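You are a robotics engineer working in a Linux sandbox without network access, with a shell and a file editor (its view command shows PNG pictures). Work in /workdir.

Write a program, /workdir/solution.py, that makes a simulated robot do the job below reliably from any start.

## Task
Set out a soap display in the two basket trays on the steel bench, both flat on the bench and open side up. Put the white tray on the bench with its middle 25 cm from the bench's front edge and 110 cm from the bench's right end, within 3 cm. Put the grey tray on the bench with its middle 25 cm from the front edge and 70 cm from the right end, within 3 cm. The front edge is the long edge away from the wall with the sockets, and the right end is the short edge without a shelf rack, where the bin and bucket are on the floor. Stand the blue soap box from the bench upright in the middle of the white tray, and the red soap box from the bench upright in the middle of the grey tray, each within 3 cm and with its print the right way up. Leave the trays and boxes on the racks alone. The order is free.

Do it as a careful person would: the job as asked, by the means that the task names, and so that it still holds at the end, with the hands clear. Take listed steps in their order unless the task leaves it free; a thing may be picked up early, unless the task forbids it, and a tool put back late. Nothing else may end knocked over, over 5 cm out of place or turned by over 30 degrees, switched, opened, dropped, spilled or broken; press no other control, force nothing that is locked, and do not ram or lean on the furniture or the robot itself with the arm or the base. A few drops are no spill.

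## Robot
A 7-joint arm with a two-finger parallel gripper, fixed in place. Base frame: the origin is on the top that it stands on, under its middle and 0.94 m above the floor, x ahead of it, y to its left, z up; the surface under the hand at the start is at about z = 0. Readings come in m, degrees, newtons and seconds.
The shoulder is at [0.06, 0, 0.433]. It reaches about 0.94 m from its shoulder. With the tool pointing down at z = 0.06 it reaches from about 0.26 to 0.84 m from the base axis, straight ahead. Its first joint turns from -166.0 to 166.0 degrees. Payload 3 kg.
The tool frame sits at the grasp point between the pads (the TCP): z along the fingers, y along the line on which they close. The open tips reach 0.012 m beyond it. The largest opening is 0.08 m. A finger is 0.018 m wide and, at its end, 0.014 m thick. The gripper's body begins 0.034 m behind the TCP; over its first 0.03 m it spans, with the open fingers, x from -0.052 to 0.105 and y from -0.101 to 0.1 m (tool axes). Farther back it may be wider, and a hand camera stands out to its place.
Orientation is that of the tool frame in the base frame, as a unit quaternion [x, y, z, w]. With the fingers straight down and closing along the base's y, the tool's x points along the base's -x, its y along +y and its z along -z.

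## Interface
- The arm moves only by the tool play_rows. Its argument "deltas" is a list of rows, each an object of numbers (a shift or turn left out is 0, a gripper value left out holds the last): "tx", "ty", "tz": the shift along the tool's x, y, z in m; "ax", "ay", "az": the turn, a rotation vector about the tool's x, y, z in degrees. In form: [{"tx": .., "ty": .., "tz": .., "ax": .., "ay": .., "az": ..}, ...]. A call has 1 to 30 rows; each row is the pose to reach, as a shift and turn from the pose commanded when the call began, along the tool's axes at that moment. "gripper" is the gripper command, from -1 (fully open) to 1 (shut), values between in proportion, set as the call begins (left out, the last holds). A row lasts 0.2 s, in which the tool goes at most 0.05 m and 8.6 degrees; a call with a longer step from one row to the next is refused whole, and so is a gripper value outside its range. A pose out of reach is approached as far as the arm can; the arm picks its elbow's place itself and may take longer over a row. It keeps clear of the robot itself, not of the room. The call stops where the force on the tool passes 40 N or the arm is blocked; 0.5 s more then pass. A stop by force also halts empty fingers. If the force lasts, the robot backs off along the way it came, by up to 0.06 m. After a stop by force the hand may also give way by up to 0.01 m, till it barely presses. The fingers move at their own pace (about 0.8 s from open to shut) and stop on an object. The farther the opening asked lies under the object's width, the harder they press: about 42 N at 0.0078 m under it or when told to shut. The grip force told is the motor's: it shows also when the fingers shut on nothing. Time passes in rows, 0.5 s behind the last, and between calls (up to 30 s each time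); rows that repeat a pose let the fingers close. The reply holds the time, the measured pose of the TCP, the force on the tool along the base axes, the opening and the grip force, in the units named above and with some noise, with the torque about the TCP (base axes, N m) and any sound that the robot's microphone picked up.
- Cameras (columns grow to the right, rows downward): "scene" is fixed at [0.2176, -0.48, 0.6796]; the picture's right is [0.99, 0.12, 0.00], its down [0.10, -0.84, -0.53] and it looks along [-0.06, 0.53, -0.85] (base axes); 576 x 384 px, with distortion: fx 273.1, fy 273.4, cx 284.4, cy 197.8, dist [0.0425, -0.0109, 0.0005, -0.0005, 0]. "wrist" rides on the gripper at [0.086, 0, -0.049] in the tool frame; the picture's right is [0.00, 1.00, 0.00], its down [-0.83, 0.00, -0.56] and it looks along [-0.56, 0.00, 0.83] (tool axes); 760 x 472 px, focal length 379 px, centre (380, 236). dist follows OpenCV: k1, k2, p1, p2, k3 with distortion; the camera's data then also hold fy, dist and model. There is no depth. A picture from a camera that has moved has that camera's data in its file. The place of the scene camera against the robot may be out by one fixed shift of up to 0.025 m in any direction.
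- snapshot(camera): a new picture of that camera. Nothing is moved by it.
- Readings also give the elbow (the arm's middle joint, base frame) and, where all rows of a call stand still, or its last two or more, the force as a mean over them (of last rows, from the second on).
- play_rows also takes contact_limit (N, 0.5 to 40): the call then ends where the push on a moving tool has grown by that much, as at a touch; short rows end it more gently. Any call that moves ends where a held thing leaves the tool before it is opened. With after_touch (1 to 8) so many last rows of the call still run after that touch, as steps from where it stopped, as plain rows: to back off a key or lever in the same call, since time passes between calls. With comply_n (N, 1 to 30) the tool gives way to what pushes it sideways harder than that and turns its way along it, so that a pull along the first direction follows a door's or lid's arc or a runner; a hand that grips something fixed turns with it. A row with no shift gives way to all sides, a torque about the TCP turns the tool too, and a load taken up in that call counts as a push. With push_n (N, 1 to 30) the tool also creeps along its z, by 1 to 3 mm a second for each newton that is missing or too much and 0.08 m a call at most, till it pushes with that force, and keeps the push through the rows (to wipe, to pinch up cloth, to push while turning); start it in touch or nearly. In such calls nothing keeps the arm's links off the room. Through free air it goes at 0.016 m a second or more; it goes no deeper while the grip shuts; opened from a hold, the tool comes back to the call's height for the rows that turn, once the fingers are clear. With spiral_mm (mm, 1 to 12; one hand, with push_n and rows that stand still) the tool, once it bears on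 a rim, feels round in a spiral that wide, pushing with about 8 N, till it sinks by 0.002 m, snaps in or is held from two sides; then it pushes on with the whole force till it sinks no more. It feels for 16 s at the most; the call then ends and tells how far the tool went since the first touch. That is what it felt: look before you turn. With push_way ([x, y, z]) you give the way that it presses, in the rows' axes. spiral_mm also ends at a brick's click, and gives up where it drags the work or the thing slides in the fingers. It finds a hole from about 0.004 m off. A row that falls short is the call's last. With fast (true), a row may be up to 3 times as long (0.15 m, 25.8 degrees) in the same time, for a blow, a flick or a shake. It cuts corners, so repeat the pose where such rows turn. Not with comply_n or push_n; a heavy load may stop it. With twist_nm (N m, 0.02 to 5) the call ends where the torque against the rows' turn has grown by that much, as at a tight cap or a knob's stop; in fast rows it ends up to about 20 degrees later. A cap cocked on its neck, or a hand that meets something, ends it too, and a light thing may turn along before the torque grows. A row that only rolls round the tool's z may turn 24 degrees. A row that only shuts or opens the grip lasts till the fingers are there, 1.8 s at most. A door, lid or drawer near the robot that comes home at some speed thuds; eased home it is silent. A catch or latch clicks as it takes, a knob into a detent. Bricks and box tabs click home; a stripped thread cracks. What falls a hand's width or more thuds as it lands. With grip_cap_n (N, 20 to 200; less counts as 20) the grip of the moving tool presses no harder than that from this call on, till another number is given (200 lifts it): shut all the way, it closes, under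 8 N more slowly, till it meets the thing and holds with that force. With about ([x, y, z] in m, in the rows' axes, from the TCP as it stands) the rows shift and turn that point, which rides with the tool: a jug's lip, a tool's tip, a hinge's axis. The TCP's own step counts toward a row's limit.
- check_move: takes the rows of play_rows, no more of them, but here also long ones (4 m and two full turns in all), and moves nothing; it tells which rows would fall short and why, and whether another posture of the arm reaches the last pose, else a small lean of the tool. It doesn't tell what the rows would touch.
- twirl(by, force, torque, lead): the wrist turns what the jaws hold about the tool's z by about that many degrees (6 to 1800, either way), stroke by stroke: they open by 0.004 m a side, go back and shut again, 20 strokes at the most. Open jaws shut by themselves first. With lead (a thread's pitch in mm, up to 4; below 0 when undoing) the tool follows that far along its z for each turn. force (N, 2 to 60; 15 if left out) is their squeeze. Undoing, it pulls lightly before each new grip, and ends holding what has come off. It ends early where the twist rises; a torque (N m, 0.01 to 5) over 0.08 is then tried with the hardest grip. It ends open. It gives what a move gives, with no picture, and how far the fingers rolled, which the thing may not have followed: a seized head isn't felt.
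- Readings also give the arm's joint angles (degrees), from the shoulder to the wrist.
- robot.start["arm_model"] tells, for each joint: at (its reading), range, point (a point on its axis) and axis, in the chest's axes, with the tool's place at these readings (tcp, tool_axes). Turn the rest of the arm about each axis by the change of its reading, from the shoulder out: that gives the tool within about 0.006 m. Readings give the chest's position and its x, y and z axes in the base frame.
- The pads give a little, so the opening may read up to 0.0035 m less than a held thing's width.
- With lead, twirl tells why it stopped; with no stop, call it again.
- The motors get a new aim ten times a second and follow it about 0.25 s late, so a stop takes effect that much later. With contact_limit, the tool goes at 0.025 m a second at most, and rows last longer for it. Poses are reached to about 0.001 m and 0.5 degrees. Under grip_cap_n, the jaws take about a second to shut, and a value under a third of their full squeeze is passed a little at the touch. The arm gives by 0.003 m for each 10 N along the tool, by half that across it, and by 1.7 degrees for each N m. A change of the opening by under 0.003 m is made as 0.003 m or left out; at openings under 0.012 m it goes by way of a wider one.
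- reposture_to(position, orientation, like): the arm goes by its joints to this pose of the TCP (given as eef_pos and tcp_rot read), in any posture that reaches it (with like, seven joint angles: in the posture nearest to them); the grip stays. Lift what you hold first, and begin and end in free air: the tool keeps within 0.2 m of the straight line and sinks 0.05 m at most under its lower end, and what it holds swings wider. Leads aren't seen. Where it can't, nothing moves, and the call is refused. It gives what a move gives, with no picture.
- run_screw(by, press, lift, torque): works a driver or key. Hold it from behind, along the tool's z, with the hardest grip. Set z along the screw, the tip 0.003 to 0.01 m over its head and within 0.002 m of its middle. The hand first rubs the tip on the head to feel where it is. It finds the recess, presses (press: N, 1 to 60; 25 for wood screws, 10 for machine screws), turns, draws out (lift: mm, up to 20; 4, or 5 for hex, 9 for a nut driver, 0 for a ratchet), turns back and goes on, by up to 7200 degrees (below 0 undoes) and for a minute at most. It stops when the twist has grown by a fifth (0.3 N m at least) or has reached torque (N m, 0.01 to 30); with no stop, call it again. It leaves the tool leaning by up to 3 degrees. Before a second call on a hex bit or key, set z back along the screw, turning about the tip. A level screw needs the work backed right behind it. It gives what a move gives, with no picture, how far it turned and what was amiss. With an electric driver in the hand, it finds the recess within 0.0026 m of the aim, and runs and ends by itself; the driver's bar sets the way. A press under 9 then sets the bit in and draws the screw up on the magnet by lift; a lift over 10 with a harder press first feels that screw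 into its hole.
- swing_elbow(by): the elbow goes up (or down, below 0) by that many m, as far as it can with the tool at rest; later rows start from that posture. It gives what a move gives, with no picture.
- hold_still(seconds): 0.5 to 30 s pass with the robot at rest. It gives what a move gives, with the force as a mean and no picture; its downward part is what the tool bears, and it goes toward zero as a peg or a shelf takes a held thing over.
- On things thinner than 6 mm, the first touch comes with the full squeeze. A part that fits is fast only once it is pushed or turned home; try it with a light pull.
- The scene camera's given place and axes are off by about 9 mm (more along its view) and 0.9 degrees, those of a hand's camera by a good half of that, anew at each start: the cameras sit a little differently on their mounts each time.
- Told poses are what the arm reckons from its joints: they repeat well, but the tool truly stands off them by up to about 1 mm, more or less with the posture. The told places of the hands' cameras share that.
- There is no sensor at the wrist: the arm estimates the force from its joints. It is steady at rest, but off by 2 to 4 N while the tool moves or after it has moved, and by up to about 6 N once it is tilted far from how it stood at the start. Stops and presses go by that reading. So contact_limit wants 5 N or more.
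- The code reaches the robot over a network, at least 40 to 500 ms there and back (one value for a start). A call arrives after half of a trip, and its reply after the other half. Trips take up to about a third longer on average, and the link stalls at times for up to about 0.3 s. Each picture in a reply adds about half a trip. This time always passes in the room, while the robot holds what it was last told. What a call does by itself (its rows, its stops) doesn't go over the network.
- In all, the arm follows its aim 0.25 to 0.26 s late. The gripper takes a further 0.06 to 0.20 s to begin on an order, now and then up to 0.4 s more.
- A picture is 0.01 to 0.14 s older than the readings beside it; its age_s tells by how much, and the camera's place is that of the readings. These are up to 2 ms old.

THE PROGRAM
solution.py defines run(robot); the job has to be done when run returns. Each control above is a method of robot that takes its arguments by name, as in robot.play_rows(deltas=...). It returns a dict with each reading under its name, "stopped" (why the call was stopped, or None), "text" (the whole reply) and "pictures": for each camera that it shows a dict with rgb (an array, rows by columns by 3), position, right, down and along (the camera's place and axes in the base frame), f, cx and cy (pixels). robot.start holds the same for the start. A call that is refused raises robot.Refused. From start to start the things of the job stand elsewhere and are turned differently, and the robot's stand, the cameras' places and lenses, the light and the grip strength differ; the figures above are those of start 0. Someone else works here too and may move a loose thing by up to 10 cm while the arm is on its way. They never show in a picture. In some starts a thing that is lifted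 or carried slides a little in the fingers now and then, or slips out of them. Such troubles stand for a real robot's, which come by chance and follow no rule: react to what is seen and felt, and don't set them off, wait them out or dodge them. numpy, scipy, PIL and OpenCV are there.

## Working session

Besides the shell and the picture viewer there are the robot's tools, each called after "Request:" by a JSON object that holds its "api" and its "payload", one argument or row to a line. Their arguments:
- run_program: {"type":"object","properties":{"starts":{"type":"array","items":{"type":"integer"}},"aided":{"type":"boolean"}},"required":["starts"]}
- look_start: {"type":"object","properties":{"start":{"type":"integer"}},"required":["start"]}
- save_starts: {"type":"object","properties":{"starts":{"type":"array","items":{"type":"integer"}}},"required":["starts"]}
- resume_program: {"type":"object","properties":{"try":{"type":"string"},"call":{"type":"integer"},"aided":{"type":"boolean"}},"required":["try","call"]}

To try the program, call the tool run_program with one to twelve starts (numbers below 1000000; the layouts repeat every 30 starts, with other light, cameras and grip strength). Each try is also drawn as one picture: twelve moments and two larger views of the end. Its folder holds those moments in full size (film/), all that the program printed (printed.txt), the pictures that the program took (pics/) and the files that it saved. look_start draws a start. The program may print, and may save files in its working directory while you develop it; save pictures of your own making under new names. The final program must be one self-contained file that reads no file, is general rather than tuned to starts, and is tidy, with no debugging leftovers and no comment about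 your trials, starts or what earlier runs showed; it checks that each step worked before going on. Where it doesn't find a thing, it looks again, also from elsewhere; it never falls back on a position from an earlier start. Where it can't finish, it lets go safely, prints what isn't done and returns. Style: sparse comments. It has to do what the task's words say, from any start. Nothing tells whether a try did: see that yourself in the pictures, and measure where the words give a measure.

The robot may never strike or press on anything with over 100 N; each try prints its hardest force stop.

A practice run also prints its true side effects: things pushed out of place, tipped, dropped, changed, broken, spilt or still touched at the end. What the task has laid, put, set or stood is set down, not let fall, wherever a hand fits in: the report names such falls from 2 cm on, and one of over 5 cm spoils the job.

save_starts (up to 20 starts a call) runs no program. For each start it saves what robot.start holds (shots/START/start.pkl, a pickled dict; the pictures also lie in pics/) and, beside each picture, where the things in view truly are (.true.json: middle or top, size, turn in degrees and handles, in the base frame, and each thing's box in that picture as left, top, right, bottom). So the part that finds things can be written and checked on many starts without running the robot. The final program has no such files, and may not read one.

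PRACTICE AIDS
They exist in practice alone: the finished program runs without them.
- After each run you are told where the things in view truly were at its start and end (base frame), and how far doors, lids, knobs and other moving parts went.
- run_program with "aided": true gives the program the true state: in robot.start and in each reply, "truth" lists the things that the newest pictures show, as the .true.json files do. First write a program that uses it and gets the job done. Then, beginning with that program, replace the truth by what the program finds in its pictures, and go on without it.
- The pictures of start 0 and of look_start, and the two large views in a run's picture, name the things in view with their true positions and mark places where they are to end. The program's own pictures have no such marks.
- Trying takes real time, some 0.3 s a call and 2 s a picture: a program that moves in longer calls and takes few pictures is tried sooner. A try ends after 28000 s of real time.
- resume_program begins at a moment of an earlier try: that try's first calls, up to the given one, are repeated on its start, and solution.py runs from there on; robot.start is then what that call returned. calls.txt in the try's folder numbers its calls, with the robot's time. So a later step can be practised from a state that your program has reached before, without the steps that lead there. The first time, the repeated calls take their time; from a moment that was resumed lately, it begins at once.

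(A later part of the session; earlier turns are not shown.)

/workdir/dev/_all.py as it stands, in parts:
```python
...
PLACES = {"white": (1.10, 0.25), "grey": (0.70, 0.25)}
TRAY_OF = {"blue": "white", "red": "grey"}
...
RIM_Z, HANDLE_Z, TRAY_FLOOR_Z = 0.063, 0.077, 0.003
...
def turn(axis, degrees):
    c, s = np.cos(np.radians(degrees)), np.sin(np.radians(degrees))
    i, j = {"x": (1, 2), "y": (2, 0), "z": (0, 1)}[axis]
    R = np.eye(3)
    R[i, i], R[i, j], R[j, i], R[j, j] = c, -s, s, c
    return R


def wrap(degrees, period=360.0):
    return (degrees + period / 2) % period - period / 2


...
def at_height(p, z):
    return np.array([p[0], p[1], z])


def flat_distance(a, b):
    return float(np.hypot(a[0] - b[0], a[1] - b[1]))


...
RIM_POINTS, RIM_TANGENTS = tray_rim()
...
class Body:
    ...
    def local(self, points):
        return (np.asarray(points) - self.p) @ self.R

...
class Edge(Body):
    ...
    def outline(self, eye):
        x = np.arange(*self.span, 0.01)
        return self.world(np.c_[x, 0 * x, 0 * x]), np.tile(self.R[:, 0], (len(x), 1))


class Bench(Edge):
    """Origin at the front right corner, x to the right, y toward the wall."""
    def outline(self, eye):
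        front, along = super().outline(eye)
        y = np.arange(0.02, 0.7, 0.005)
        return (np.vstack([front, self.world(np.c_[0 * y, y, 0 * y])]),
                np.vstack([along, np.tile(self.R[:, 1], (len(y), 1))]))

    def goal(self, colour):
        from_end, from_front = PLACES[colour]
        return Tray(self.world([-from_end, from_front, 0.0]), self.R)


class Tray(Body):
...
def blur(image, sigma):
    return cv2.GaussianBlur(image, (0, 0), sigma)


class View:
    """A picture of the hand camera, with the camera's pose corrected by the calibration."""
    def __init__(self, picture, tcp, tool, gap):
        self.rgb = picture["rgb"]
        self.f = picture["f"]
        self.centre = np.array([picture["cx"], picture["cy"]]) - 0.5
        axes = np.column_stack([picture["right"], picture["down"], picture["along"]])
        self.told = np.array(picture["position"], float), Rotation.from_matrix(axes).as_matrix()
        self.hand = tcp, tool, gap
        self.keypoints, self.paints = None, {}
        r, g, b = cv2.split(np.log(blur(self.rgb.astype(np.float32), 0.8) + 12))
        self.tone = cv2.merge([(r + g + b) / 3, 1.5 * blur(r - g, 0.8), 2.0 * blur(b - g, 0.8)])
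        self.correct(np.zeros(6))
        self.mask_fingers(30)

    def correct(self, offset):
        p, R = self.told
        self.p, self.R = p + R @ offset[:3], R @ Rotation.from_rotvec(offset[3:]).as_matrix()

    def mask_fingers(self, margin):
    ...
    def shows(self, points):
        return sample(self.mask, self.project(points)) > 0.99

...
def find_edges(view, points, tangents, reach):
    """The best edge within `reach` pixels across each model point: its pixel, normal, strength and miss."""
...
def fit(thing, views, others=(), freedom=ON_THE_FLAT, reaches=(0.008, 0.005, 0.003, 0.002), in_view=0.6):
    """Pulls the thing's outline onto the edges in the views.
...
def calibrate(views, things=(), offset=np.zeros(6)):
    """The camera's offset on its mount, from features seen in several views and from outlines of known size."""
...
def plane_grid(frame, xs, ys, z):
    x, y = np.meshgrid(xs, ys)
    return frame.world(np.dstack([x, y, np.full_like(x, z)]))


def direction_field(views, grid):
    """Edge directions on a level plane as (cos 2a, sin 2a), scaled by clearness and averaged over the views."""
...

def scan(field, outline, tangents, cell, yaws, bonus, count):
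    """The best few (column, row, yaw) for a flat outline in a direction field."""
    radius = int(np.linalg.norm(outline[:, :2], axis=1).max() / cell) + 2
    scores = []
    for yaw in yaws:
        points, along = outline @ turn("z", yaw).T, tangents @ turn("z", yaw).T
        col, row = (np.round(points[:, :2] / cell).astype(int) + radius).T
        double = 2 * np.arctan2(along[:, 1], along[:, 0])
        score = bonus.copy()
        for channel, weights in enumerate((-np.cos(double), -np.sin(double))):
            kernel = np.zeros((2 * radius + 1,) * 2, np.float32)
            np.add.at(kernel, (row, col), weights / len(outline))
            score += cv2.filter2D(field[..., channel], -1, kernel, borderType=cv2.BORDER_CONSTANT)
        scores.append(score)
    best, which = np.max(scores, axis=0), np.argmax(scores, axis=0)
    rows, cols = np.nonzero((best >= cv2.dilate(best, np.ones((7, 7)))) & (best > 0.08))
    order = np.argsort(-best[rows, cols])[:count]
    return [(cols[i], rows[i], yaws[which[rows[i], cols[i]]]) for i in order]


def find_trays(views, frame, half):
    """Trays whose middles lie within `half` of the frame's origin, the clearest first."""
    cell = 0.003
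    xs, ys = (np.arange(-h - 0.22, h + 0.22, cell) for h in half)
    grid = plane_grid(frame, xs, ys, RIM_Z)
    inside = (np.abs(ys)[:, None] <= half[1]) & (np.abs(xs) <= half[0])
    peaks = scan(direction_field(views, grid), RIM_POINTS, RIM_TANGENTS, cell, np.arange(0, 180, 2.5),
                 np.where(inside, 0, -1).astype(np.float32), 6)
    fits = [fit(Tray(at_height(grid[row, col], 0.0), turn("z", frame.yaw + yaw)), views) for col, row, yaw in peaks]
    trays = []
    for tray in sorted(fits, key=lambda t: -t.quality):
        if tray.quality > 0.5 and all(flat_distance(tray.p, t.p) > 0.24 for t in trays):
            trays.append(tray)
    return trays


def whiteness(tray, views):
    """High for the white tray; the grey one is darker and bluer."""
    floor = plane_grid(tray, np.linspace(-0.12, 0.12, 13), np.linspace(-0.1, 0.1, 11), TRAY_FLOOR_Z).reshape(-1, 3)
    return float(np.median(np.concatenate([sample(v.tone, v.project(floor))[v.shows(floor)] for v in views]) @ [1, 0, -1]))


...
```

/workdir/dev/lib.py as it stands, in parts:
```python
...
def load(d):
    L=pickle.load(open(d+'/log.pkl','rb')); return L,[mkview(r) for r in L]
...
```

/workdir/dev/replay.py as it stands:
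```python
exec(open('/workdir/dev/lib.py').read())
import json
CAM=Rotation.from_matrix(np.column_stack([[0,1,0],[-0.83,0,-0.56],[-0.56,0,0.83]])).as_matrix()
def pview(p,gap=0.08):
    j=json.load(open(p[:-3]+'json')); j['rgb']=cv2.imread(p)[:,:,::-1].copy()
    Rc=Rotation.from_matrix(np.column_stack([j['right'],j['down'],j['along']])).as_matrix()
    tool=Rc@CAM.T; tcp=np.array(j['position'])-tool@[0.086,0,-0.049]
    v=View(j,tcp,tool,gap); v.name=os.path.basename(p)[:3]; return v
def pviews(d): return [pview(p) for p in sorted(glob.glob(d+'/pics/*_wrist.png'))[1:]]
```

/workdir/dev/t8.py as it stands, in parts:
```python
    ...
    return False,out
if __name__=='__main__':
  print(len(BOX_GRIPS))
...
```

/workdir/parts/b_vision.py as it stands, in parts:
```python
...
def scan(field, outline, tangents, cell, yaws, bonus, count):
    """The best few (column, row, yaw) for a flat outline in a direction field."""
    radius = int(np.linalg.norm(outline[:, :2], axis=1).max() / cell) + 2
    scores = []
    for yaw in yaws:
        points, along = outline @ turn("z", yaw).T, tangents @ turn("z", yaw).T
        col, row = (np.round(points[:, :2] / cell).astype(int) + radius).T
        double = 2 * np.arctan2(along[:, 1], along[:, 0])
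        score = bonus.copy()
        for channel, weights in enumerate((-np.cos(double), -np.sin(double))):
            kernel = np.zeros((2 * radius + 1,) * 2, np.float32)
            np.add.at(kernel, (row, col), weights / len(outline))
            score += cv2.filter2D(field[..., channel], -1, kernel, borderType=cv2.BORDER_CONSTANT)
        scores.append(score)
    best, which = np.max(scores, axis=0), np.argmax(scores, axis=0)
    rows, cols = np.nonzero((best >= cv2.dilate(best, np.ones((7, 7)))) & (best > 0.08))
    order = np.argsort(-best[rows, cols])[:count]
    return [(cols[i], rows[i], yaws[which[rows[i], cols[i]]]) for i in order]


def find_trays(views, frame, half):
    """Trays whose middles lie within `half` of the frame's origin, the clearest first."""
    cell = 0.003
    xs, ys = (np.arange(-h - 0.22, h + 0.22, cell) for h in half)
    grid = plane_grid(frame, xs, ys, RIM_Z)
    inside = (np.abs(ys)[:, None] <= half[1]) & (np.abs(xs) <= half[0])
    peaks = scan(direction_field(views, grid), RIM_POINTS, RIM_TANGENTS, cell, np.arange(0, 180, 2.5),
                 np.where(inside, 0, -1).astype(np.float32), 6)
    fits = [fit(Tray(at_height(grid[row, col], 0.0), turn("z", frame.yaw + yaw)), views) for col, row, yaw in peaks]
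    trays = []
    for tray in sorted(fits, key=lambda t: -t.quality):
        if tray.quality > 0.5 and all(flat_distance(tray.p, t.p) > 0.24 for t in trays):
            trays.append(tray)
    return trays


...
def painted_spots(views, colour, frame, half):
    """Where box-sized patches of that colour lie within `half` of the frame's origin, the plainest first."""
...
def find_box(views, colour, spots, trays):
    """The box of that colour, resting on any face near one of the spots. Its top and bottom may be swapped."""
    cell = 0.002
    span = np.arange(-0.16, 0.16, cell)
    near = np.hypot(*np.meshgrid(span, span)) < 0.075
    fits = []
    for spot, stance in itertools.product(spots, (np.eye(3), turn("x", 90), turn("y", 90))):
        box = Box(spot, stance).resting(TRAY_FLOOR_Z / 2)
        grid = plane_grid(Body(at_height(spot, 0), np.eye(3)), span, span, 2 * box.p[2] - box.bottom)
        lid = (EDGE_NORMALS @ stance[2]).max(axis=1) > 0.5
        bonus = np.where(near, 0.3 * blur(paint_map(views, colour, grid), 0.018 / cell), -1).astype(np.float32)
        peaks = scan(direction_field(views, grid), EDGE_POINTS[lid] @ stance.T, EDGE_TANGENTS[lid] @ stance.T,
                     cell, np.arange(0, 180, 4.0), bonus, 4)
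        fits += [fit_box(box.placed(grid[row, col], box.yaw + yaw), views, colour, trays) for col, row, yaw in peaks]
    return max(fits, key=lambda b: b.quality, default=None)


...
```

View /workdir/view/a.png

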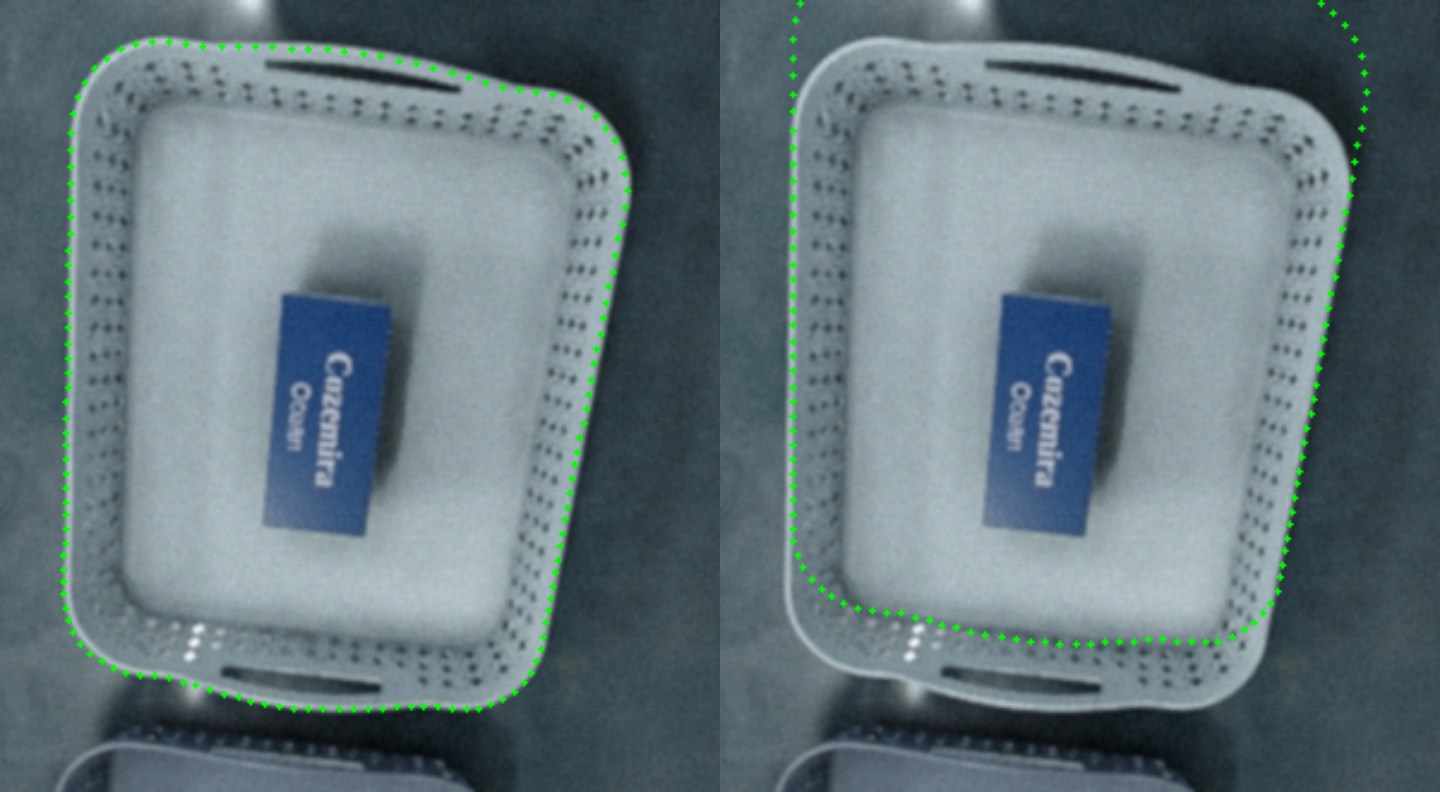

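```bash
cd /workdir; nproc; free -g | head -2; ls -d runs/*_start* | awk -F/ '{print substr($2,1,3)}' | uniq -c | tr '\n' ';'; ls runs/058_start30266; cat dev/e2e.py
```

```text
2
               total        used        free      shared  buff/cache   available
Mem:               3           0           3           0           0           3
      1 002;      1 004;      6 005;      2 006;     10 007;      3 008;      1 009;      6 010;      3 011;      8 012;      3 013;      4 014;      6 015;      1 016;      6 017;      3 018;     10 019;     10 020;     10 021;      5 022;      1 023;      1 024;      1 025;      1 026;      1 027;      4 028;      1 029;      1 030;      1 031;      4 032;     10 033;     10 034;     10 035;      1 036;      1 037;      1 038;      1 039;      1 040;      6 041;     10 042;     10 043;     10 044;      1 045;     12 055;     10 056;     10 057;     10 058;calls.txt
film
film.png
pics
printed.txt
solution.py
exec(open('dev/data.py').read())
if os.environ.get('PATCH'): exec(open(os.environ['PATCH']).read())
def aug(gain,r,b,sigma=0,noise=0):
    def f(rgb):
        x=((rgb.astype(np.float32)/255)**2.2*gain*np.float32([r,1,b])).clip(0,1)**(1/2.2)*255
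        if sigma: x=blur(x,sigma)
        if noise: x=x+np.random.default_rng(0).normal(0,noise,x.shape)
        return x.clip(0,255).round().astype(np.uint8)
    return f
AUG={'plain':None,'brightblue':aug(1.9,.88,1.15),'brightwarm':aug(1.9,1.2,.85),'darkblue':aug(.4,.85,1.2,0,2),'darkwarm':aug(.4,1.2,.8,0,2),'soft':aug(1,1,1,1.0,4)}
def check(V,T,B):
    area=Body(np.mean([B.goal(c).p for c in PLACES],axis=0)+B.R@[0,0.05,0],B.R); bad=[]; q={}
    trays=find_trays(V,area,(0.45,0.25))[:2]
    if len(trays)<2: bad.append('trays')
    else:
        w=sorted(trays,key=lambda t:-whiteness(t,V))
        for n,t in zip(PLACES,w):
            q[n]=t.quality
            if flat_distance(t.p,T[n].p)>0.006: bad.append(f'{n} off {flat_distance(t.p,T[n].p):.3f}')
    for n in TRAY_OF:
        b=find_box(V,n,painted_spots(V,n,area,(0.6,0.32)),trays)
        q[n]=b.quality if b else 0
        if not b: bad.append(f'{n} none')
        elif flat_distance(b.p,T[n].p)>0.006 or not b.upright: bad.append(f'{n} {"WRONG" if b.quality>0.56 else "missed"} {flat_distance(b.p,T[n].p):.3f} q{b.quality:.2f}')
        elif b.quality<0.56: bad.append(f'{n} weak {b.quality:.2f}')
    return bad,q
if __name__=='x' and len(sys.argv)>1:
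    part,stride=map(int,sys.argv[1].split('/')); D=prepared(); Q={}
    for name in sys.argv[3:]:
        n=nb=0; t0=time.time(); Q=[]
        for i,(s,e) in enumerate(sorted(D.items())):
            if i%stride!=part and not(s==18233 and part==0): continue
            V,T,B=setup(s,e,AUG[name],e['pics'][-2:] if sys.argv[2]=='two' else None)
            if sys.argv[2]=='end':
                if s in (9233,18233): continue
                P=sorted(glob.glob(os.path.dirname(e['pics'][0])+'/*_wrist.png'))[-2:]
                V0=setup(s,e,None,P)[0]; T={c:fit(aim(B,c),V0,reaches=(.015,.008,.005,.003,.002)) for c in PLACES}
                for c in TRAY_OF: T[c]=fit(Box(T[TRAY_OF[c]].p,T[TRAY_OF[c]].R).resting(.0015),V0,list(T.values()))
                if min(t.quality for t in T.values())<0.6: continue
                V=setup(s,e,AUG[name],P)[0]
            bad,q=check(V,T,B); n+=1; nb+=bool(bad); Q.append([q.get(k,0) for k in('white','grey','blue','red')])
            if bad: print(' ',name,s,bad,flush=True)
        print(name,'bad',nb,'of',n,'q10',np.percentile(Q,10,axis=0).round(2),round(time.time()-t0),'s',flush=True)
```

```bash
cd /workdir; cat > dev/cands.py <<'E'
exec(open('/workdir/dev/replay.py').read())
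cv2.setNumThreads(1)
ENDS={int(l.split()[0]):np.array(l.split()[1:],float) for l in open('/tmp/ends.txt')}
BEN={s%30:e[:3] for s,e in ENDS.items()}
def area_of(s):
    x,y,a=BEN[s%30]; R=turn('z',a); bench=Bench(np.array([x,y,0])+R@[0.85,-0.45,0],R)
    return bench,Body(np.mean([bench.goal(c).p for c in PLACES],axis=0)+bench.R@[0,0.05,0],bench.R)
def peaks_of(views,frame,half=(0.45,0.25),n=10):
    cell = 0.003
    xs, ys = (np.arange(-h - 0.22, h + 0.22, cell) for h in half)
    grid = plane_grid(frame, xs, ys, RIM_Z)
    inside = (np.abs(ys)[:, None] <= half[1]) & (np.abs(xs) <= half[0])
    peaks = scan(direction_field(views, grid), RIM_POINTS, RIM_TANGENTS, cell, np.arange(0, 180, 2.5),np.where(inside, 0, -1).astype(np.float32), n)
    return [Tray(at_height(grid[row, col], 0.0), turn("z", frame.yaw + yaw)) for col,row,yaw in peaks]
if len(sys.argv)>1 and sys.argv[1] in '01':
  out={}
  ds=sorted(glob.glob('/workdir/runs/05[5-8]_*'))+sorted(glob.glob('/workdir/runs/04[2-4]_*'))
  for d in ds[int(sys.argv[1])::2]:
    s=int(d.split('start')[-1]); bench,area=area_of(s)
    V=pviews(d); k=next((i for i,v in enumerate(V) if v.p[2]<0.42),len(V)); sv=V[:k]
    off=calibrate(sv[:5]); off=calibrate(sv,(),off)
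    for v in V: v.correct(off); v.mask_fingers(8)
    off=calibrate(sv,find_trays(sv[-4:],area,(0.45,0.25))[:2],off)
    for v in V: v.correct(off); v.mask_fingers(8)
    groups=[sv[-4:]]; run_=[]
    for v in V[k:]+[None]:
        if v is not None and v.p[2]>0.42: run_.append(v)
        else:
            if len(run_)>=2: groups.append(run_[:2])
            run_=[]
    out[d]=dict(off=off,groups=[([v.name for v in g],[(t.p,t.R) for t in peaks_of(g,area)]) for g in groups])
    pickle.dump(out,open(f'/workdir/dev/cands{sys.argv[1]}.pkl','wb')); print(d,len(groups),flush=True)
E
(OMP_NUM_THREADS=1 python3 dev/cands.py 0 > /tmp/c0.txt 2>&1 &  OMP_NUM_THREADS=1 python3 dev/cands.py 1 > /tmp/c1.txt 2>&1; wait); tail -2 /tmp/c0.txt /tmp/c1.txt; wc -l /tmp/c?.txt
```

```text
  36 /tmp/c0.txt
  36 /tmp/c1.txt
  72 totaltail: option used in invalid context -- 2
```

```bash
cd /workdir; cat > dev/cands2.py <<'E'
import sys; part=sys.argv.pop(1)
exec(open('/workdir/dev/cands.py').read())
D=pickle.load(open(f'/workdir/dev/cands{part}.pkl','rb')); out=[]
for d,e in D.items():
    for gi,(names,peaks) in enumerate(e['groups']):
        views=[pview(f'{d}/pics/{n}_wrist.png') for n in names]
        for v in views: v.correct(e['off']); v.mask_fingers(8)
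        C=[]
        for rank,(p,R) in enumerate(peaks):
            t=fit(Tray(p,R),views); per=[]
            for v in views:
                pts,tan=t.outline(v.p); seen=v.shows(pts); a=np.full((5,len(pts)),np.nan,np.float32)
                if seen.sum()>=8:
                    for j,reach in enumerate((2.0,3.0)):
                        uv,n,st,miss=find_edges(v,pts[seen],tan[seen],reach)
                        a[2*j,seen]=st; a[2*j+1,seen]=miss
                per.append(a)
            C.append(dict(rank=rank,p=t.p,yaw=t.yaw,q=t.quality,per=np.array(per),white=whiteness(t,views) if t.quality>0.3 else 0))
        out.append(dict(d=d,gi=gi,last=gi==len(e['groups'])-1,names=names,C=C))
pickle.dump(out,open(f'/workdir/dev/cfit{part}.pkl','wb'))
E
time (OMP_NUM_THREADS=1 python3 dev/cands2.py 0 &  OMP_NUM_THREADS=1 python3 dev/cands2.py 1; wait)
cat > dev/cands3.py <<'E'
exec(open('/workdir/dev/lib.py').read())
import warnings; warnings.simplefilter('ignore')
G=[g for k in '01' for g in pickle.load(open(f'/workdir/dev/cfit{k}.pkl','rb'))]
def clusters(C):
    heads=[]
    for c in C:
        if all(flat_distance(c['p'],h['p'])>0.24 for h in heads): heads.append(c)
    return [(h,[c for c in C if 0.008<flat_distance(c['p'],h['p'])<0.24]) for h in heads[:2]]
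def report(name,score,show=4):
    rows=[]
    for g in G:
        cl=clusters(g['C'])
        cl.sort(key=lambda x:-x[0]['white'])
        for col,(h,rest) in zip('wg',cl):
            s=score(h); o=max([(score(c),round(flat_distance(c['p'],h['p']),3)) for c in rest],default=(0,0))
            rows.append((s-o[0],s,o[0],col,g['d'][-14:],g['names'][-2:],o[1]))
    for col in 'wg':
        r=[x for x in rows if x[3]==col]; a=np.array([x[:3] for x in r])
        print(f'{name:14s}',col,len(r),'margin pct0/1/5/50',np.percentile(a[:,0],(0,1,5,50)).round(2),'true',np.percentile(a[:,1],(0,1,5,50)).round(2),'wrong max',np.percentile(a[:,2],(50,99,100)).round(2))
    for x in sorted(rows)[:show]: print('      ',np.round(x[:3],2),*x[3:])
if __name__=='__main__':
    report('old',lambda c:c['q'],12)
    for col in (0,1):
        m=[]
        for g in G:
            cl=sorted(clusters(g['C']),key=lambda x:-x[0]['white'])
            if len(cl)==2: m.append(np.nanmedian(cl[col][0]['per'][:,3]))
        print('median miss',col,np.percentile(m,(0,5,50,95,100)).round(2))
E
sed -i "s/if __name__=='__main__':/if len(sys.argv)==1:/" dev/cands3.py; python3 dev/cands3.py
```

```text
old            w 448 margin pct0/1/5/50 [-0.02  0.13  0.2   0.34] true [0.61 0.68 0.79 0.95] wrong max [0.59 0.77 0.79]
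old            g 448 margin pct0/1/5/50 [0.08 0.14 0.19 0.34] true [0.64 0.66 0.77 0.92] wrong max [0.57 0.72 0.77]
       [-0.02  0.61  0.63] w 058_start30266 ['146', '149'] 0.046
       [-0.01  0.62  0.63] w 058_start30266 ['165', '168'] 0.052
       [0.08 0.69 0.61] g 043_start15067 ['062', '066'] 0.051
       [0.09 0.75 0.65] w 058_start30266 ['083', '086'] 0.042
       [0.1  0.78 0.68] g 055_start20137 ['127', '130'] 0.047
       [0.11 0.68 0.58] w 058_start30266 ['105', '108'] 0.042
       [0.12 0.68 0.56] w 058_start30266 ['125', '129'] 0.05
       [0.13 0.87 0.75] g 042_start12372 ['125', '128'] 0.046
       [0.13 0.81 0.68] g 055_start20077 ['165', '168'] 0.053
       [0.13 0.67 0.53] g 043_start15001 ['106', '109'] 0.054
       [0.14 0.71 0.57] g 043_start15001 ['061', '065'] 0.053
       [0.14 0.84 0.71] g 057_start27067 ['124', '127'] 0.047
median miss 0 [-0.99 -0.78 -0.42 -0.16  0.28]
median miss 1 [-0.73 -0.3   0.19  0.66  1.06]
real	0m25.870s
user	0m48.828s
sys	0m0.711s
```

```bash
cd /workdir; cat > dev/cands4.py <<'E'
import sys; sys.argv.append('x')
exec(open('/workdir/dev/cands3.py').read())
ENDS={int(l.split()[0]):np.array(l.split()[1:],float) for l in open('/tmp/ends.txt')}
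E=[]
for g in G:
    s=int(g['d'].split('start')[-1])
    if g['last'] and s in ENDS and '/05' in g['d']:
        cl=sorted(clusters(g['C']),key=lambda x:-x[0]['white'])
        E.append([flat_distance(cl[i][0]['p'],ENDS[s][3+2*i:5+2*i]) for i in (0,1)])
print('head error at the end',np.max(E,0))
def sup(c,j=0,tol=1.5):
    a=c['per']; return a[:,2*j]*np.where(np.isnan(a[:,2*j]),np.nan,np.abs(a[:,2*j+1])<tol)
def cover(c): return np.isfinite(c['per'][:,0]).mean(1).max()
def anycover(c): return np.isfinite(c['per'][:,0]).any(0).mean()
def base(c,j=0,tol=1.5): return np.nan_to_num(np.nanmean(sup(c,j,tol)))*min(1,cover(c)/0.6)
def pointwise(c,j,tol,unseen): return np.mean(np.nan_to_num(np.nanmean(sup(c,j,tol),0),nan=unseen))
report('base',base,2)
report('r3 t2',lambda c:base(c,1,2.0),2)
report('r3 t2.5',lambda c:base(c,1,2.5),2)
report('r2 t2.5',lambda c:base(c,0,2.5),2)
report('x cover',lambda c:base(c)*anycover(c),2)
report('x cover1',lambda c:base(c)*cover(c),2)
report('r3t2 x cover',lambda c:base(c,1,2.0)*anycover(c),2)
report('r3t2 x cover1',lambda c:base(c,1,2.0)*cover(c),2)
report('r2t2.5 x cover1',lambda c:base(c,0,2.5)*cover(c),2)
report('point 0',lambda c:pointwise(c,0,1.5,0),2)
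report('point r3 0',lambda c:pointwise(c,1,2,0),2)
E
python3 dev/cands4.py
```

```text
head error at the end [0.004 0.004]
base           w 448 margin pct0/1/5/50 [-0.02  0.13  0.2   0.34] true [0.61 0.68 0.79 0.95] wrong max [0.59 0.77 0.79]
base           g 448 margin pct0/1/5/50 [0.08 0.14 0.19 0.34] true [0.64 0.66 0.77 0.92] wrong max [0.57 0.72 0.77]
       [-0.02  0.61  0.63] w 058_start30266 ['146', '149'] 0.046
       [-0.01  0.62  0.63] w 058_start30266 ['165', '168'] 0.052
r3 t2          w 448 margin pct0/1/5/50 [-0.01  0.15  0.19  0.33] true [0.63 0.76 0.86 0.99] wrong max [0.63 0.8  0.81]
r3 t2          g 448 margin pct0/1/5/50 [-0.01  0.03  0.17  0.31] true [0.63 0.73 0.77 0.93] wrong max [0.6  0.76 0.79]
       [-0.01  0.63  0.64] w 058_start30266 ['146', '149'] 0.046
       [-0.01  0.73  0.74] g 043_start15001 ['083', '086'] 0.052
r3 t2.5        w 448 margin pct0/1/5/50 [0.1  0.14 0.19 0.32] true [0.8  0.88 0.93 1.  ] wrong max [0.67 0.81 0.82]
r3 t2.5        g 448 margin pct0/1/5/50 [-0.02  0.13  0.21  0.31] true [0.7  0.87 0.9  0.98] wrong max [0.66 0.79 0.81]
       [-0.02  0.7   0.72] g 055_start20016 ['060', '064'] 0.05
       [0.1  0.87 0.76] w 055_start20170 ['125', '128'] 0.056
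r2 t2.5        w 448 margin pct0/1/5/50 [0.1  0.15 0.19 0.31] true [0.82 0.89 0.95 1.  ] wrong max [0.68 0.82 0.83]
r2 t2.5        g 448 margin pct0/1/5/50 [0.06 0.16 0.21 0.31] true [0.81 0.92 0.94 0.99] wrong max [0.67 0.8  0.82]
       [0.06 0.81 0.75] g 055_start20016 ['060', '064'] 0.05
       [0.1  0.89 0.79] w 058_start30266 ['146', '149'] 0.046
x cover        w 448 margin pct0/1/5/50 [0.08 0.13 0.2  0.38] true [0.53 0.6  0.72 0.92] wrong max [0.53 0.64 0.66]
x cover        g 448 margin pct0/1/5/50 [0.07 0.17 0.23 0.35] true [0.55 0.65 0.72 0.92] wrong max [0.54 0.66 0.69]
       [0.07 0.62 0.55] g 056_start24132 ['125', '128'] 0.033
       [0.08 0.53 0.45] w 058_start30266 ['061', '064'] 0.032
x cover1       w 448 margin pct0/1/5/50 [0.08 0.13 0.2  0.38] true [0.53 0.6  0.71 0.92] wrong max [0.53 0.64 0.66]
x cover1       g 448 margin pct0/1/5/50 [0.07 0.17 0.23 0.36] true [0.55 0.65 0.72 0.92] wrong max [0.54 0.66 0.69]
       [0.07 0.62 0.55] g 056_start24132 ['125', '128'] 0.033
       [0.08 0.53 0.45] w 058_start30266 ['061', '064'] 0.032
r3t2 x cover   w 448 margin pct0/1/5/50 [0.1  0.17 0.19 0.39] true [0.63 0.67 0.74 0.96] wrong max [0.57 0.68 0.69]
r3t2 x cover   g 448 margin pct0/1/5/50 [0.06 0.13 0.2  0.32] true [0.54 0.66 0.75 0.92] wrong max [0.58 0.69 0.75]
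       [0.06 0.54 0.48] g 055_start20046 ['059', '063'] 0.026
       [0.08 0.62 0.54] g 055_start20046 ['103', '106'] 0.026
r3t2 x cover1  w 448 margin pct0/1/5/50 [0.1  0.17 0.19 0.39] true [0.63 0.67 0.74 0.96] wrong max [0.57 0.68 0.69]
r3t2 x cover1  g 448 margin pct0/1/5/50 [0.06 0.13 0.2  0.32] true [0.54 0.66 0.75 0.92] wrong max [0.58 0.69 0.75]
       [0.06 0.54 0.48] g 055_start20046 ['059', '063'] 0.026
       [0.08 0.62 0.54] g 055_start20046 ['103', '106'] 0.026
r2t2.5 x cover1 w 448 margin pct0/1/5/50 [0.13 0.15 0.18 0.35] true [0.73 0.73 0.76 0.99] wrong max [0.62 0.71 0.72]
r2t2.5 x cover1 g 448 margin pct0/1/5/50 [0.14 0.17 0.24 0.33] true [0.69 0.78 0.88 0.99] wrong max [0.65 0.76 0.78]
       [0.13 0.77 0.64] w 055_start20118 ['118', '121'] 0.033
       [0.14 0.77 0.64] w 058_start30266 ['083', '086'] 0.031
point 0        w 448 margin pct0/1/5/50 [0.01 0.1  0.18 0.36] true [0.53 0.56 0.68 0.92] wrong max [0.56 0.65 0.66]
point 0        g 448 margin pct0/1/5/50 [0.07 0.13 0.2  0.36] true [0.53 0.62 0.71 0.93] wrong max [0.54 0.65 0.67]
       [0.01 0.54 0.53] w 058_start30266 ['165', '168'] 0.033
       [0.05 0.53 0.49] w 058_start30266 ['146', '149'] 0.046
point r3 0     w 448 margin pct0/1/5/50 [0.02 0.14 0.18 0.36] true [0.56 0.65 0.73 0.96] wrong max [0.59 0.69 0.7 ]
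point r3 0     g 448 margin pct0/1/5/50 [-0.    0.11  0.19  0.33] true [0.53 0.65 0.74 0.93] wrong max [0.58 0.68 0.7 ]
       [-0.    0.54  0.54] g 055_start20046 ['059', '063'] 0.026
       [0.02 0.56 0.54] w 058_start30266 ['146', '149'] 0.033
```

```bash
cd /workdir; cat > dev/cands5.py <<'E'
import sys; part=sys.argv.pop(1); augs=sys.argv[1:]; del sys.argv[1:]
exec(open('/workdir/dev/cands.py').read())
import inspect
s_=src[src.index('def scan('):src.index('def find_trays(')].replace("yaws[which[rows[i], cols[i]]]) for","yaws[which[rows[i], cols[i]]], best[rows[i], cols[i]]) for").replace('def scan(','def scan2(')
exec(s_)
def aug(gain,r,b,sigma=0,noise=0):
    def f(rgb):
        x=((rgb.astype(np.float32)/255)**2.2*gain*np.float32([r,1,b])).clip(0,1)**(1/2.2)*255
        if sigma: x=blur(x,sigma)
        if noise: x=x+np.random.default_rng(0).normal(0,noise,x.shape)
        return x.clip(0,255).round().astype(np.uint8)
    return f
AUG={'plain':lambda x:x,'bright':aug(1.9,.88,1.15),'dark':aug(.4,.85,1.2,0,2),'soft':aug(1,1,1,1.0,3)}
def aview(p,f):
    j=json.load(open(p[:-3]+'json')); j['rgb']=f(cv2.imread(p)[:,:,::-1].copy())
    Rc=Rotation.from_matrix(np.column_stack([j['right'],j['down'],j['along']])).as_matrix()
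    tool=Rc@CAM.T; return View(j,np.array(j['position'])-tool@[0.086,0,-0.049],tool,0.08)
old=pickle.load(open(f'/workdir/dev/cfit{part}.pkl','rb')); D=pickle.load(open(f'/workdir/dev/cands{part}.pkl','rb'))
for name in augs:
  out=[]
  for gi,g in enumerate(old):
    if name!='plain' and gi%2: continue
    d=g['d']; frame=area_of(int(d.split('start')[-1]))[1]; half=(0.45,0.25)
    views=[aview(f'{d}/pics/{n}_wrist.png',AUG[name]) for n in g['names']]
    for v in views: v.correct(D[d]['off']); v.mask_fingers(8)
    heads=[]
    for c in g['C']:
        if all(flat_distance(c['p'],h['p'])>0.24 for h in heads): heads.append(c)
    heads=sorted(heads[:2],key=lambda h:-h['white'])
    cell = 0.003
    xs, ys = (np.arange(-h - 0.22, h + 0.22, cell) for h in half)
    grid = plane_grid(frame, xs, ys, RIM_Z)
    inside = (np.abs(ys)[:, None] <= half[1]) & (np.abs(xs) <= half[0])
    peaks = scan2(direction_field(views, grid), RIM_POINTS, RIM_TANGENTS, cell, np.arange(0, 180, 2.5),np.where(inside, 0, -1).astype(np.float32), 14)
    C=[]
    for rank,(col,row,yaw,sc) in enumerate(peaks):
        t=fit(Tray(at_height(grid[row, col], 0.0), turn("z", frame.yaw + yaw)),views); per=[]
        for v in views:
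            pts,tan=t.outline(v.p); seen=v.shows(pts); a=np.full((2,len(pts)),np.nan,np.float32)
            if seen.sum()>=8: a[0,seen],a[1,seen]=find_edges(v,pts[seen],tan[seen],2.0)[2:]
            per.append(a)
        C.append(dict(rank=rank,scan=sc,p=t.p,yaw=t.yaw,q=t.quality,per=np.array(per)))
    out.append(dict(d=d,names=g['names'],C=C,truth=[h['p'] for h in heads]))
  pickle.dump(out,open(f'/workdir/dev/caug_{name}{part}.pkl','wb'))
E
time (OMP_NUM_THREADS=1 python3 dev/cands5.py 0 plain soft bright dark &  OMP_NUM_THREADS=1 python3 dev/cands5.py 1 plain soft bright dark; wait)
```

```text
real	9m29.408s
user	17m58.488s
sys	0m25.057s
```

```bash
cd /workdir; cat > dev/cands6.py <<'E'
exec(open('/workdir/dev/lib.py').read())
import warnings; warnings.simplefilter('ignore')
def sup(c,tol): a=c['per']; return a[:,0]*np.where(np.isnan(a[:,0]),np.nan,np.abs(a[:,1])<tol)
def cover(c): return np.isfinite(c['per'][:,0]).mean(1).max()
def loose(c,tol=2.6): return np.nan_to_num(np.nanmean(sup(c,tol)))*cover(c)
S={'old':lambda c:c['q'],'scan':lambda c:c['scan'],'loose':loose,'loose+scan':lambda c:loose(c)+c['scan'],'q+scan':lambda c:c['q']+c['scan'],'q*scan':lambda c:c['q']*c['scan'],'loose*scan':lambda c:loose(c)*c['scan']}
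for name in ('plain','soft','bright','dark'):
    G=[g for k in '01' for g in pickle.load(open(f'/workdir/dev/caug_{name}{k}.pkl','rb'))]
    ranks=[]
    for g in G:
        for p in g['truth']: ranks.append(min([c['rank'] for c in g['C'] if flat_distance(c['p'],p)<0.008],default=99))
    print(name,'rank of truth',np.bincount(np.minimum(ranks,14)))
    for sn,score in S.items():
        M=[];T=[];F=[]
        for g in G:
            for p in g['truth']:
                t=max([score(c) for c in g['C'] if flat_distance(c['p'],p)<0.008],default=0)
                w=max([score(c) for c in g['C'] if 0.008<=flat_distance(c['p'],p)<0.24],default=0)
                M.append((t-w)/max(t,w,1e-9)); T.append(t)
            F+=[score(c) for c in g['C'] if all(flat_distance(c['p'],p)>0.24 for p in g['truth'])]
        print(f'   {sn:11s} wrong {np.sum(np.array(M)<=0)}/{len(M)} rel.margin',np.percentile(M,(0,0.5,2,50)).round(2),'true',np.percentile(T,(0,1,50)).round(2),'nontray max',np.round(max(F,default=0),2),len(F))
E
python3 dev/cands6.py
```

```text
plain rank of truth [448 448]
   old         wrong 2/896 rel.margin [-0.04  0.14  0.19  0.37] true [0.61 0.67 0.93] nontray max 0 0
   scan        wrong 0/896 rel.margin [0.07 0.14 0.19 0.31] true [0.62 0.63 0.84] nontray max 0 0
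   loose       wrong 0/896 rel.margin [0.17 0.19 0.22 0.34] true [0.69 0.74 0.99] nontray max 0 0
   loose+scan  wrong 0/896 rel.margin [0.15 0.17 0.21 0.34] true [1.35 1.37 1.82] nontray max 0 0
   q+scan      wrong 0/896 rel.margin [0.18 0.21 0.23 0.35] true [1.31 1.44 1.76] nontray max 0 0
   q*scan      wrong 0/896 rel.margin [0.34 0.38 0.41 0.58] true [0.43 0.52 0.77] nontray max 0 0
   loose*scan  wrong 0/896 rel.margin [0.27 0.31 0.38 0.56] true [0.46 0.47 0.82] nontray max 0 0
soft rank of truth [224 224]
   old         wrong 1/448 rel.margin [-0.14  0.1   0.15  0.36] true [0.6  0.63 0.86] nontray max 0 0
   scan        wrong 0/448 rel.margin [0.08 0.15 0.19 0.31] true [0.61 0.62 0.81] nontray max 0 0
   loose       wrong 0/448 rel.margin [0.18 0.2  0.22 0.35] true [0.69 0.73 0.97] nontray max 0 0
   loose+scan  wrong 0/448 rel.margin [0.15 0.19 0.23 0.34] true [1.33 1.36 1.77] nontray max 0 0
   q+scan      wrong 0/448 rel.margin [0.16 0.18 0.22 0.35] true [1.27 1.37 1.67] nontray max 0 0
   q*scan      wrong 0/448 rel.margin [0.3  0.34 0.4  0.58] true [0.4  0.47 0.69] nontray max 0 0
   loose*scan  wrong 0/448 rel.margin [0.27 0.35 0.4  0.57] true [0.44 0.46 0.78] nontray max 0 0
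bright rank of truth [224 224]
   old         wrong 0/448 rel.margin [0.06 0.12 0.19 0.37] true [0.64 0.66 0.93] nontray max 0 0
   scan        wrong 0/448 rel.margin [0.08 0.14 0.19 0.31] true [0.63 0.64 0.84] nontray max 0 0
   loose       wrong 0/448 rel.margin [0.16 0.18 0.22 0.34] true [0.71 0.74 0.99] nontray max 0 0
   loose+scan  wrong 0/448 rel.margin [0.15 0.17 0.22 0.33] true [1.35 1.37 1.82] nontray max 0 0
   q+scan      wrong 0/448 rel.margin [0.17 0.21 0.23 0.35] true [1.38 1.43 1.76] nontray max 0 0
   q*scan      wrong 0/448 rel.margin [0.31 0.38 0.41 0.58] true [0.48 0.51 0.77] nontray max 0 0
   loose*scan  wrong 0/448 rel.margin [0.28 0.31 0.39 0.56] true [0.46 0.47 0.82] nontray max 0 0
dark rank of truth [224 224]
   old         wrong 0/448 rel.margin [0.   0.16 0.2  0.37] true [0.63 0.67 0.93] nontray max 0 0
   scan        wrong 0/448 rel.margin [0.08 0.16 0.2  0.32] true [0.61 0.62 0.81] nontray max 0 0
   loose       wrong 0/448 rel.margin [0.13 0.19 0.21 0.34] true [0.72 0.74 0.99] nontray max 0 0
   loose+scan  wrong 0/448 rel.margin [0.16 0.17 0.21 0.34] true [1.34 1.36 1.79] nontray max 0 0
   q+scan      wrong 0/448 rel.margin [0.2  0.21 0.23 0.36] true [1.41 1.44 1.74] nontray max 0 0
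   q*scan      wrong 0/448 rel.margin [0.37 0.39 0.41 0.59] true [0.49 0.51 0.75] nontray max 0 0
   loose*scan  wrong 0/448 rel.margin [0.29 0.32 0.38 0.57] true [0.45 0.46 0.8 ] nontray max 0 0
```

```bash
cd /workdir; python3 - <<'E'
p='parts/b_vision.py'; s=open(p).read()
def rep(a,b):
    global s
    assert s.count(a)==1,a; s=s.replace(a,b)
rep('"""The best few (column, row, yaw) for a flat outline in a direction field."""','"""The best few (column, row, yaw, score) for a flat outline in a direction field."""')
rep('''    order = np.argsort(-best[rows, cols])[:count]
    return [(cols[i], rows[i], yaws[which[rows[i], cols[i]]]) for i in order]
''','''    peaks = [(col, row, yaws[which[row, col]], best[row, col]) for row, col in zip(rows, cols)]
    return sorted(peaks, key=lambda peak: -peak[3])[:count]
''')
rep('''    fits = [fit(Tray(at_height(grid[row, col], 0.0), turn("z", frame.yaw + yaw)), views) for col, row, yaw in peaks]
    trays = []
    for tray in sorted(fits, key=lambda t: -t.quality):
        if tray.quality > 0.5 and all(flat_distance(tray.p, t.p) > 0.24 for t in trays):
            trays.append(tray)
    return trays
''','''    fits = [(fit(Tray(at_height(grid[row, col], 0.0), turn("z", frame.yaw + yaw)), views), score)
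            for col, row, yaw, score in peaks]
    trays = []
    # The scan's score counts against an outline that runs out of the picture, which the quality alone would not.
    for tray, _ in sorted(fits, key=lambda entry: -entry[0].quality * entry[1]):
        if all(flat_distance(tray.p, t.p) > 0.24 for t in trays):
            trays.append(tray)
    return [tray for tray in trays if tray.quality > 0.5]
''')
rep('views, colour, trays) for col, row, yaw in peaks]','views, colour, trays) for col, row, yaw, _ in peaks]')
open(p,'w').write(s)
E
cat > dev/seq.py <<'E'
import sys; part=sys.argv.pop(1); want=sys.argv[1:]; del sys.argv[1:]
exec(open('/workdir/dev/cands.py').read())
D={}
for k in '01': D.update(pickle.load(open(f'/workdir/dev/cands{k}.pkl','rb')))
out={}
for d,e in sorted(D.items())[int(part)::2]:
    s=int(d.split('start')[-1]); bench,area=area_of(s); rows=[]
    if want and str(s) not in want: continue
    for names,_ in e['groups']:
        views=[pview(f'{d}/pics/{n}_wrist.png') for n in names]
        for v in views: v.correct(e['off']); v.mask_fingers(8)
        trays=find_trays(views,area,(0.45,0.25))[:2]
        boxes={n:find_box(views,n,painted_spots(views,n,area,(0.6,0.32)),trays) for n in TRAY_OF}
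        trays=sorted((fit(t,views,[b for b in boxes.values() if b]) for t in trays),key=lambda t:-whiteness(t,views))
        rows.append((names[-1],[None if t is None else (bench.local(t.p),wrap(t.yaw-bench.yaw,180),t.quality,abs(t.R[2,2])>0.98) for t in (trays+[None,None])[:2]+list(boxes.values())]))
    out[d]=rows; pickle.dump(out,open(f'/workdir/dev/seq{part}.pkl','wb'))
E
time (OMP_NUM_THREADS=1 python3 dev/seq.py 0 &  OMP_NUM_THREADS=1 python3 dev/seq.py 1; wait)
```

```text
Still running in the background as job /tmp/bash_jobs.1000/32832f978dbc (pid 12874).
```

```bash
cd /workdir; cat /tmp/bash_jobs.1000/32832f978dbc/stderr; cat > dev/seq2.py <<'E'
import pickle,numpy as np,sys
D={}
for k in '01': D.update(pickle.load(open(f'dev/seq{k}.pkl','rb')))
Q=np.array([[t[2] if t else 0 for t in r[1]] for rows in D.values() for r in rows]); print(len(Q),'looks; quality min',Q.min(0).round(2),'1%',np.percentile(Q,1,axis=0).round(2))
for d,rows in sorted(D.items()):
    for n,r in rows:
        if any(t is None or t[2]<0.56 or not t[3] for t in r): print('odd',d[-14:],n,[None if t is None else (round(t[2],2),t[3]) for t in r])
for d,rows in sorted(D.items()):
    if '/05' in d and d.split('start')[-1] in '30266 27001 30299 27034 30233 30035 24297 20077 27067 24165'.split():
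        print(d[-14:]); prev=None
        for n,r in rows:
            P=np.array([t[0][:2] for t in r])*1000
            ch=[f'{k}=({p[0]:.0f},{p[1]:.0f},{t[1]:.0f}°)'+(f' off {np.linalg.norm(p-P[i-2]):.0f}' if i>1 else '') for i,(k,p,t) in enumerate(zip('WGBR',P,r)) if prev is None or np.linalg.norm(p-prev[i])>5]
            print('   ',n,*ch); prev=P
E
python3 dev/seq2.py
```

```text
real	13m1.854s
user	24m55.998s
sys	0m18.982s
448 looks; quality min [0.61 0.61 0.51 0.71] 1% [0.68 0.66 0.59 0.74]
odd 043_start15199 064 [(0.82, np.True_), (0.91, np.True_), (0.54, np.True_), (0.82, np.True_)]
odd 043_start15199 092 [(0.82, np.True_), (0.81, np.True_), (0.52, np.True_), (0.82, np.True_)]
odd 043_start15199 121 [(0.82, np.True_), (0.86, np.True_), (0.51, np.True_), (0.84, np.True_)]
055_start20077
    043 W=(-1096,419,10°) G=(-636,338,-10°) B=(-1004,27,-0°) off 403 R=(-760,59,-0°) off 305
    067 R=(-635,338,-10°) off 0
    088 W=(-1037,288,1°)
    107 B=(-1007,65,0°) off 226
    129 B=(-1037,290,0°) off 1
    149 W=(-1096,253,-2°) B=(-1096,255,-2°) off 2
    168 G=(-700,253,-2°) R=(-699,254,-2°) off 1
056_start24165
    040 W=(-1163,400,10°) G=(-637,360,-10°) B=(-993,124,-0°) off 324 R=(-744,70,0°) off 310
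    064 B=(-1162,400,10°) off 2
    086 G=(-725,364,-1°)
    099 R=(-664,50,-1°) off 320
    123 R=(-723,363,-2°) off 2
    143 W=(-1104,253,0°) B=(-1103,252,0°) off 2
    163 G=(-701,254,-0°) R=(-699,255,-1°) off 2
056_start24297
    040 W=(-1179,391,10°) G=(-649,337,-10°) B=(-980,79,-0°) off 369 R=(-766,70,0°) off 291
    064 B=(-1178,392,10°) off 2
    086 G=(-737,342,-1°)
    108 R=(-736,343,-1°) off 2
    129 G=(-701,254,1°) R=(-699,257,-0°) off 3
    142
    162 W=(-1105,254,2°) B=(-1103,253,1°) off 2
057_start27001
    041 W=(-1110,344,10°) G=(-642,390,-10°) B=(-1052,33,0°) off 316 R=(-758,98,-0°) off 314
    055 R=(-801,165,1°) off 275
    091 R=(-644,387,-9°) off 3
    112 W=(-1053,343,1°)
    135 B=(-1053,312,6°) off 32
    154 B=(-1050,342,1°) off 3
    174 W=(-1099,249,-1°) B=(-1097,247,-1°) off 2
    193 G=(-703,248,-1°) R=(-704,242,0°) off 6
057_start27034
    040 W=(-1127,397,10°) G=(-620,320,-10°) B=(-1070,126,-0°) off 278 R=(-714,55,0°) off 282
    065 B=(-1114,341,7°) off 59
    088 B=(-1127,401,10°) off 3
    109 G=(-679,324,-1°)
    131 R=(-678,327,-1°) off 3
    151 W=(-1104,252,0°) B=(-1105,255,0°) off 3
    171 G=(-700,254,-1°) R=(-699,257,-1°) off 3
057_start27067
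    040 W=(-1098,418,10°) G=(-637,338,-10°) B=(-1005,26,0°) off 403 R=(-761,59,-0°) off 305
    060 R=(-735,130,-3°) off 229
    084 R=(-636,337,-9°) off 0
    105 W=(-1039,288,1°)
    127 B=(-1039,288,1°) off 1
    147 W=(-1098,251,-1°) B=(-1099,251,-1°) off 1
    166 G=(-702,253,-1°) R=(-700,254,-1°) off 2
058_start30035
    041 W=(-1103,343,10°) G=(-618,323,-10°) B=(-1057,58,0°) off 289 R=(-808,61,-0°) off 323
    055 B=(-1007,51,-0°) off 308
    079 B=(-1102,345,10°) off 2
    100 G=(-674,327,-1°)
    122 R=(-673,329,-1°) off 2
    191 W=(-1102,251,1°) G=(-704,252,-0°) B=(-1101,252,1°) off 2 R=(-702,254,-1°) off 2
058_start30233
    041 W=(-1148,388,10°) G=(-675,400,-10°) B=(-1072,97,0°) off 301 R=(-802,65,0°) off 358
    065 B=(-1148,388,10°) off 1
    087 G=(-732,345,-1°)
    110 R=(-739,329,-1°) off 17
    130 R=(-734,344,-0°) off 2
    150 W=(-1114,252,1°) B=(-1114,252,0°) off 0
    170 G=(-711,254,0°) R=(-713,257,-0°) off 4
058_start30266
    040 W=(-1172,387,10°) G=(-637,364,-10°) B=(-1052,156,-0°) off 261 R=(-759,67,0°) off 322
    064 B=(-1171,388,10°) off 2
    086 G=(-725,368,-1°)
    108 R=(-723,368,-2°) off 2
    129 W=(-1106,250,0°) B=(-1103,249,1°) off 3
    149 G=(-704,253,0°) R=(-702,255,-1°) off 3
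    168 B=(-1149,251,2°) off 43
    187 W=(-1060,255,2°) B=(-1103,254,4°) off 43
    206 B=(-1058,255,1°) off 3
    224 W=(-1096,252,-2°) B=(-1093,253,-2°) off 4
058_start30299
    040 W=(-1102,423,10°) G=(-648,347,-10°) B=(-1038,58,0°) off 370 R=(-811,60,-0°) off 331
    065 B=(-1090,365,8°) off 61
    086 B=(-1102,424,10°) off 1
    108 R=(-645,346,-10°) off 3
    129 W=(-1102,250,0°) B=(-1100,251,1°) off 2
    149 G=(-697,251,-1°) R=(-695,252,-3°) off 3
```

```bash
cd /workdir; d=runs/058_start30035; sed -n 98,165p $d/calls.txt | awk '{printf "%s:%s:%s  ", $1,$2,substr($4,1,4)}'; echo; python3 - <<E
import cv2,numpy as np,glob,json,os
P=[p for p in sorted(glob.glob('$d/pics/*_wrist.png')) if int(os.path.basename(p)[:3])>=119]
ims=[]
for p in P:
    n=os.path.basename(p)[:3]; print(n,json.load(open(p[:-3]+'json'))['position'])
    im=cv2.resize(cv2.imread(p),None,fx=0.5,fy=0.5,interpolation=cv2.INTER_AREA)
    cv2.putText(im,n,(5,25),0,0.8,(0,255,255),2); ims.append(im)
while len(ims)%4: ims.append(ims[0]*0)
cv2.imwrite('view/m30035.png',np.vstack([np.hstack(ims[i:i+4]) for i in range(0,len(ims),4)]))
E
```

```text
98:200.5:snap  99:206.8:repo  100:209.4:play  101:210.4:play  102:210.7:snap  103:214.8:play  104:216.9:play  105:222.1:play  106:224.3:play  107:226.2:play  108:227.6:play  109:229.0:play  110:230.0:play  111:231.3:play  112:232.3:play  113:232.5:snap  114:233.6:play  115:234.6:play  116:235.7:play  117:236.7:play  118:237.6:play  119:237.9:snap  120:242.0:play  121:243.0:play  122:244.0:play  123:244.9:play  124:245.9:play  125:246.2:snap  126:247.3:play  127:248.2:play  128:249.2:play  129:250.2:play  130:251.2:play  131:251.5:snap  132:257.8:play  133:258.8:play  134:259.8:play  135:260.8:play  136:261.8:play  137:262.0:snap  138:263.2:play  139:264.2:play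  140:265.1:play  141:270.3:repo  142:271.3:play  143:271.5:snap  144:281.8:repo  145:284.1:play  146:285.1:play  147:285.3:snap  148:289.7:play  149:291.9:play  150:296.4:play  151:298.6:play  152:300.5:play  153:302.5:play  154:304.6:play  155:309.9:repo  156:310.8:play  157:311.1:snap  158:313.1:repo  159:314.1:play  160:314.4:snap  
119 [0.555, 0.0715, 0.5762]
122 [0.3313, 0.0885, 0.5953]
127 [0.3138, 0.0136, 0.1551]
139 [0.3063, -0.0786, 0.2595]
146 [0.3096, -0.0842, 0.2681]
152 [0.3143, -0.0894, 0.2752]
159 [0.3175, -0.093, 0.2815]
166 [0.3206, -0.0972, 0.2867]
172 [0.5884, -0.1451, 0.5022]
177 [0.8878, 0.0099, 0.1551]
188 [0.5562, 0.0716, 0.577]
191 [0.3312, 0.0887, 0.5958]
```

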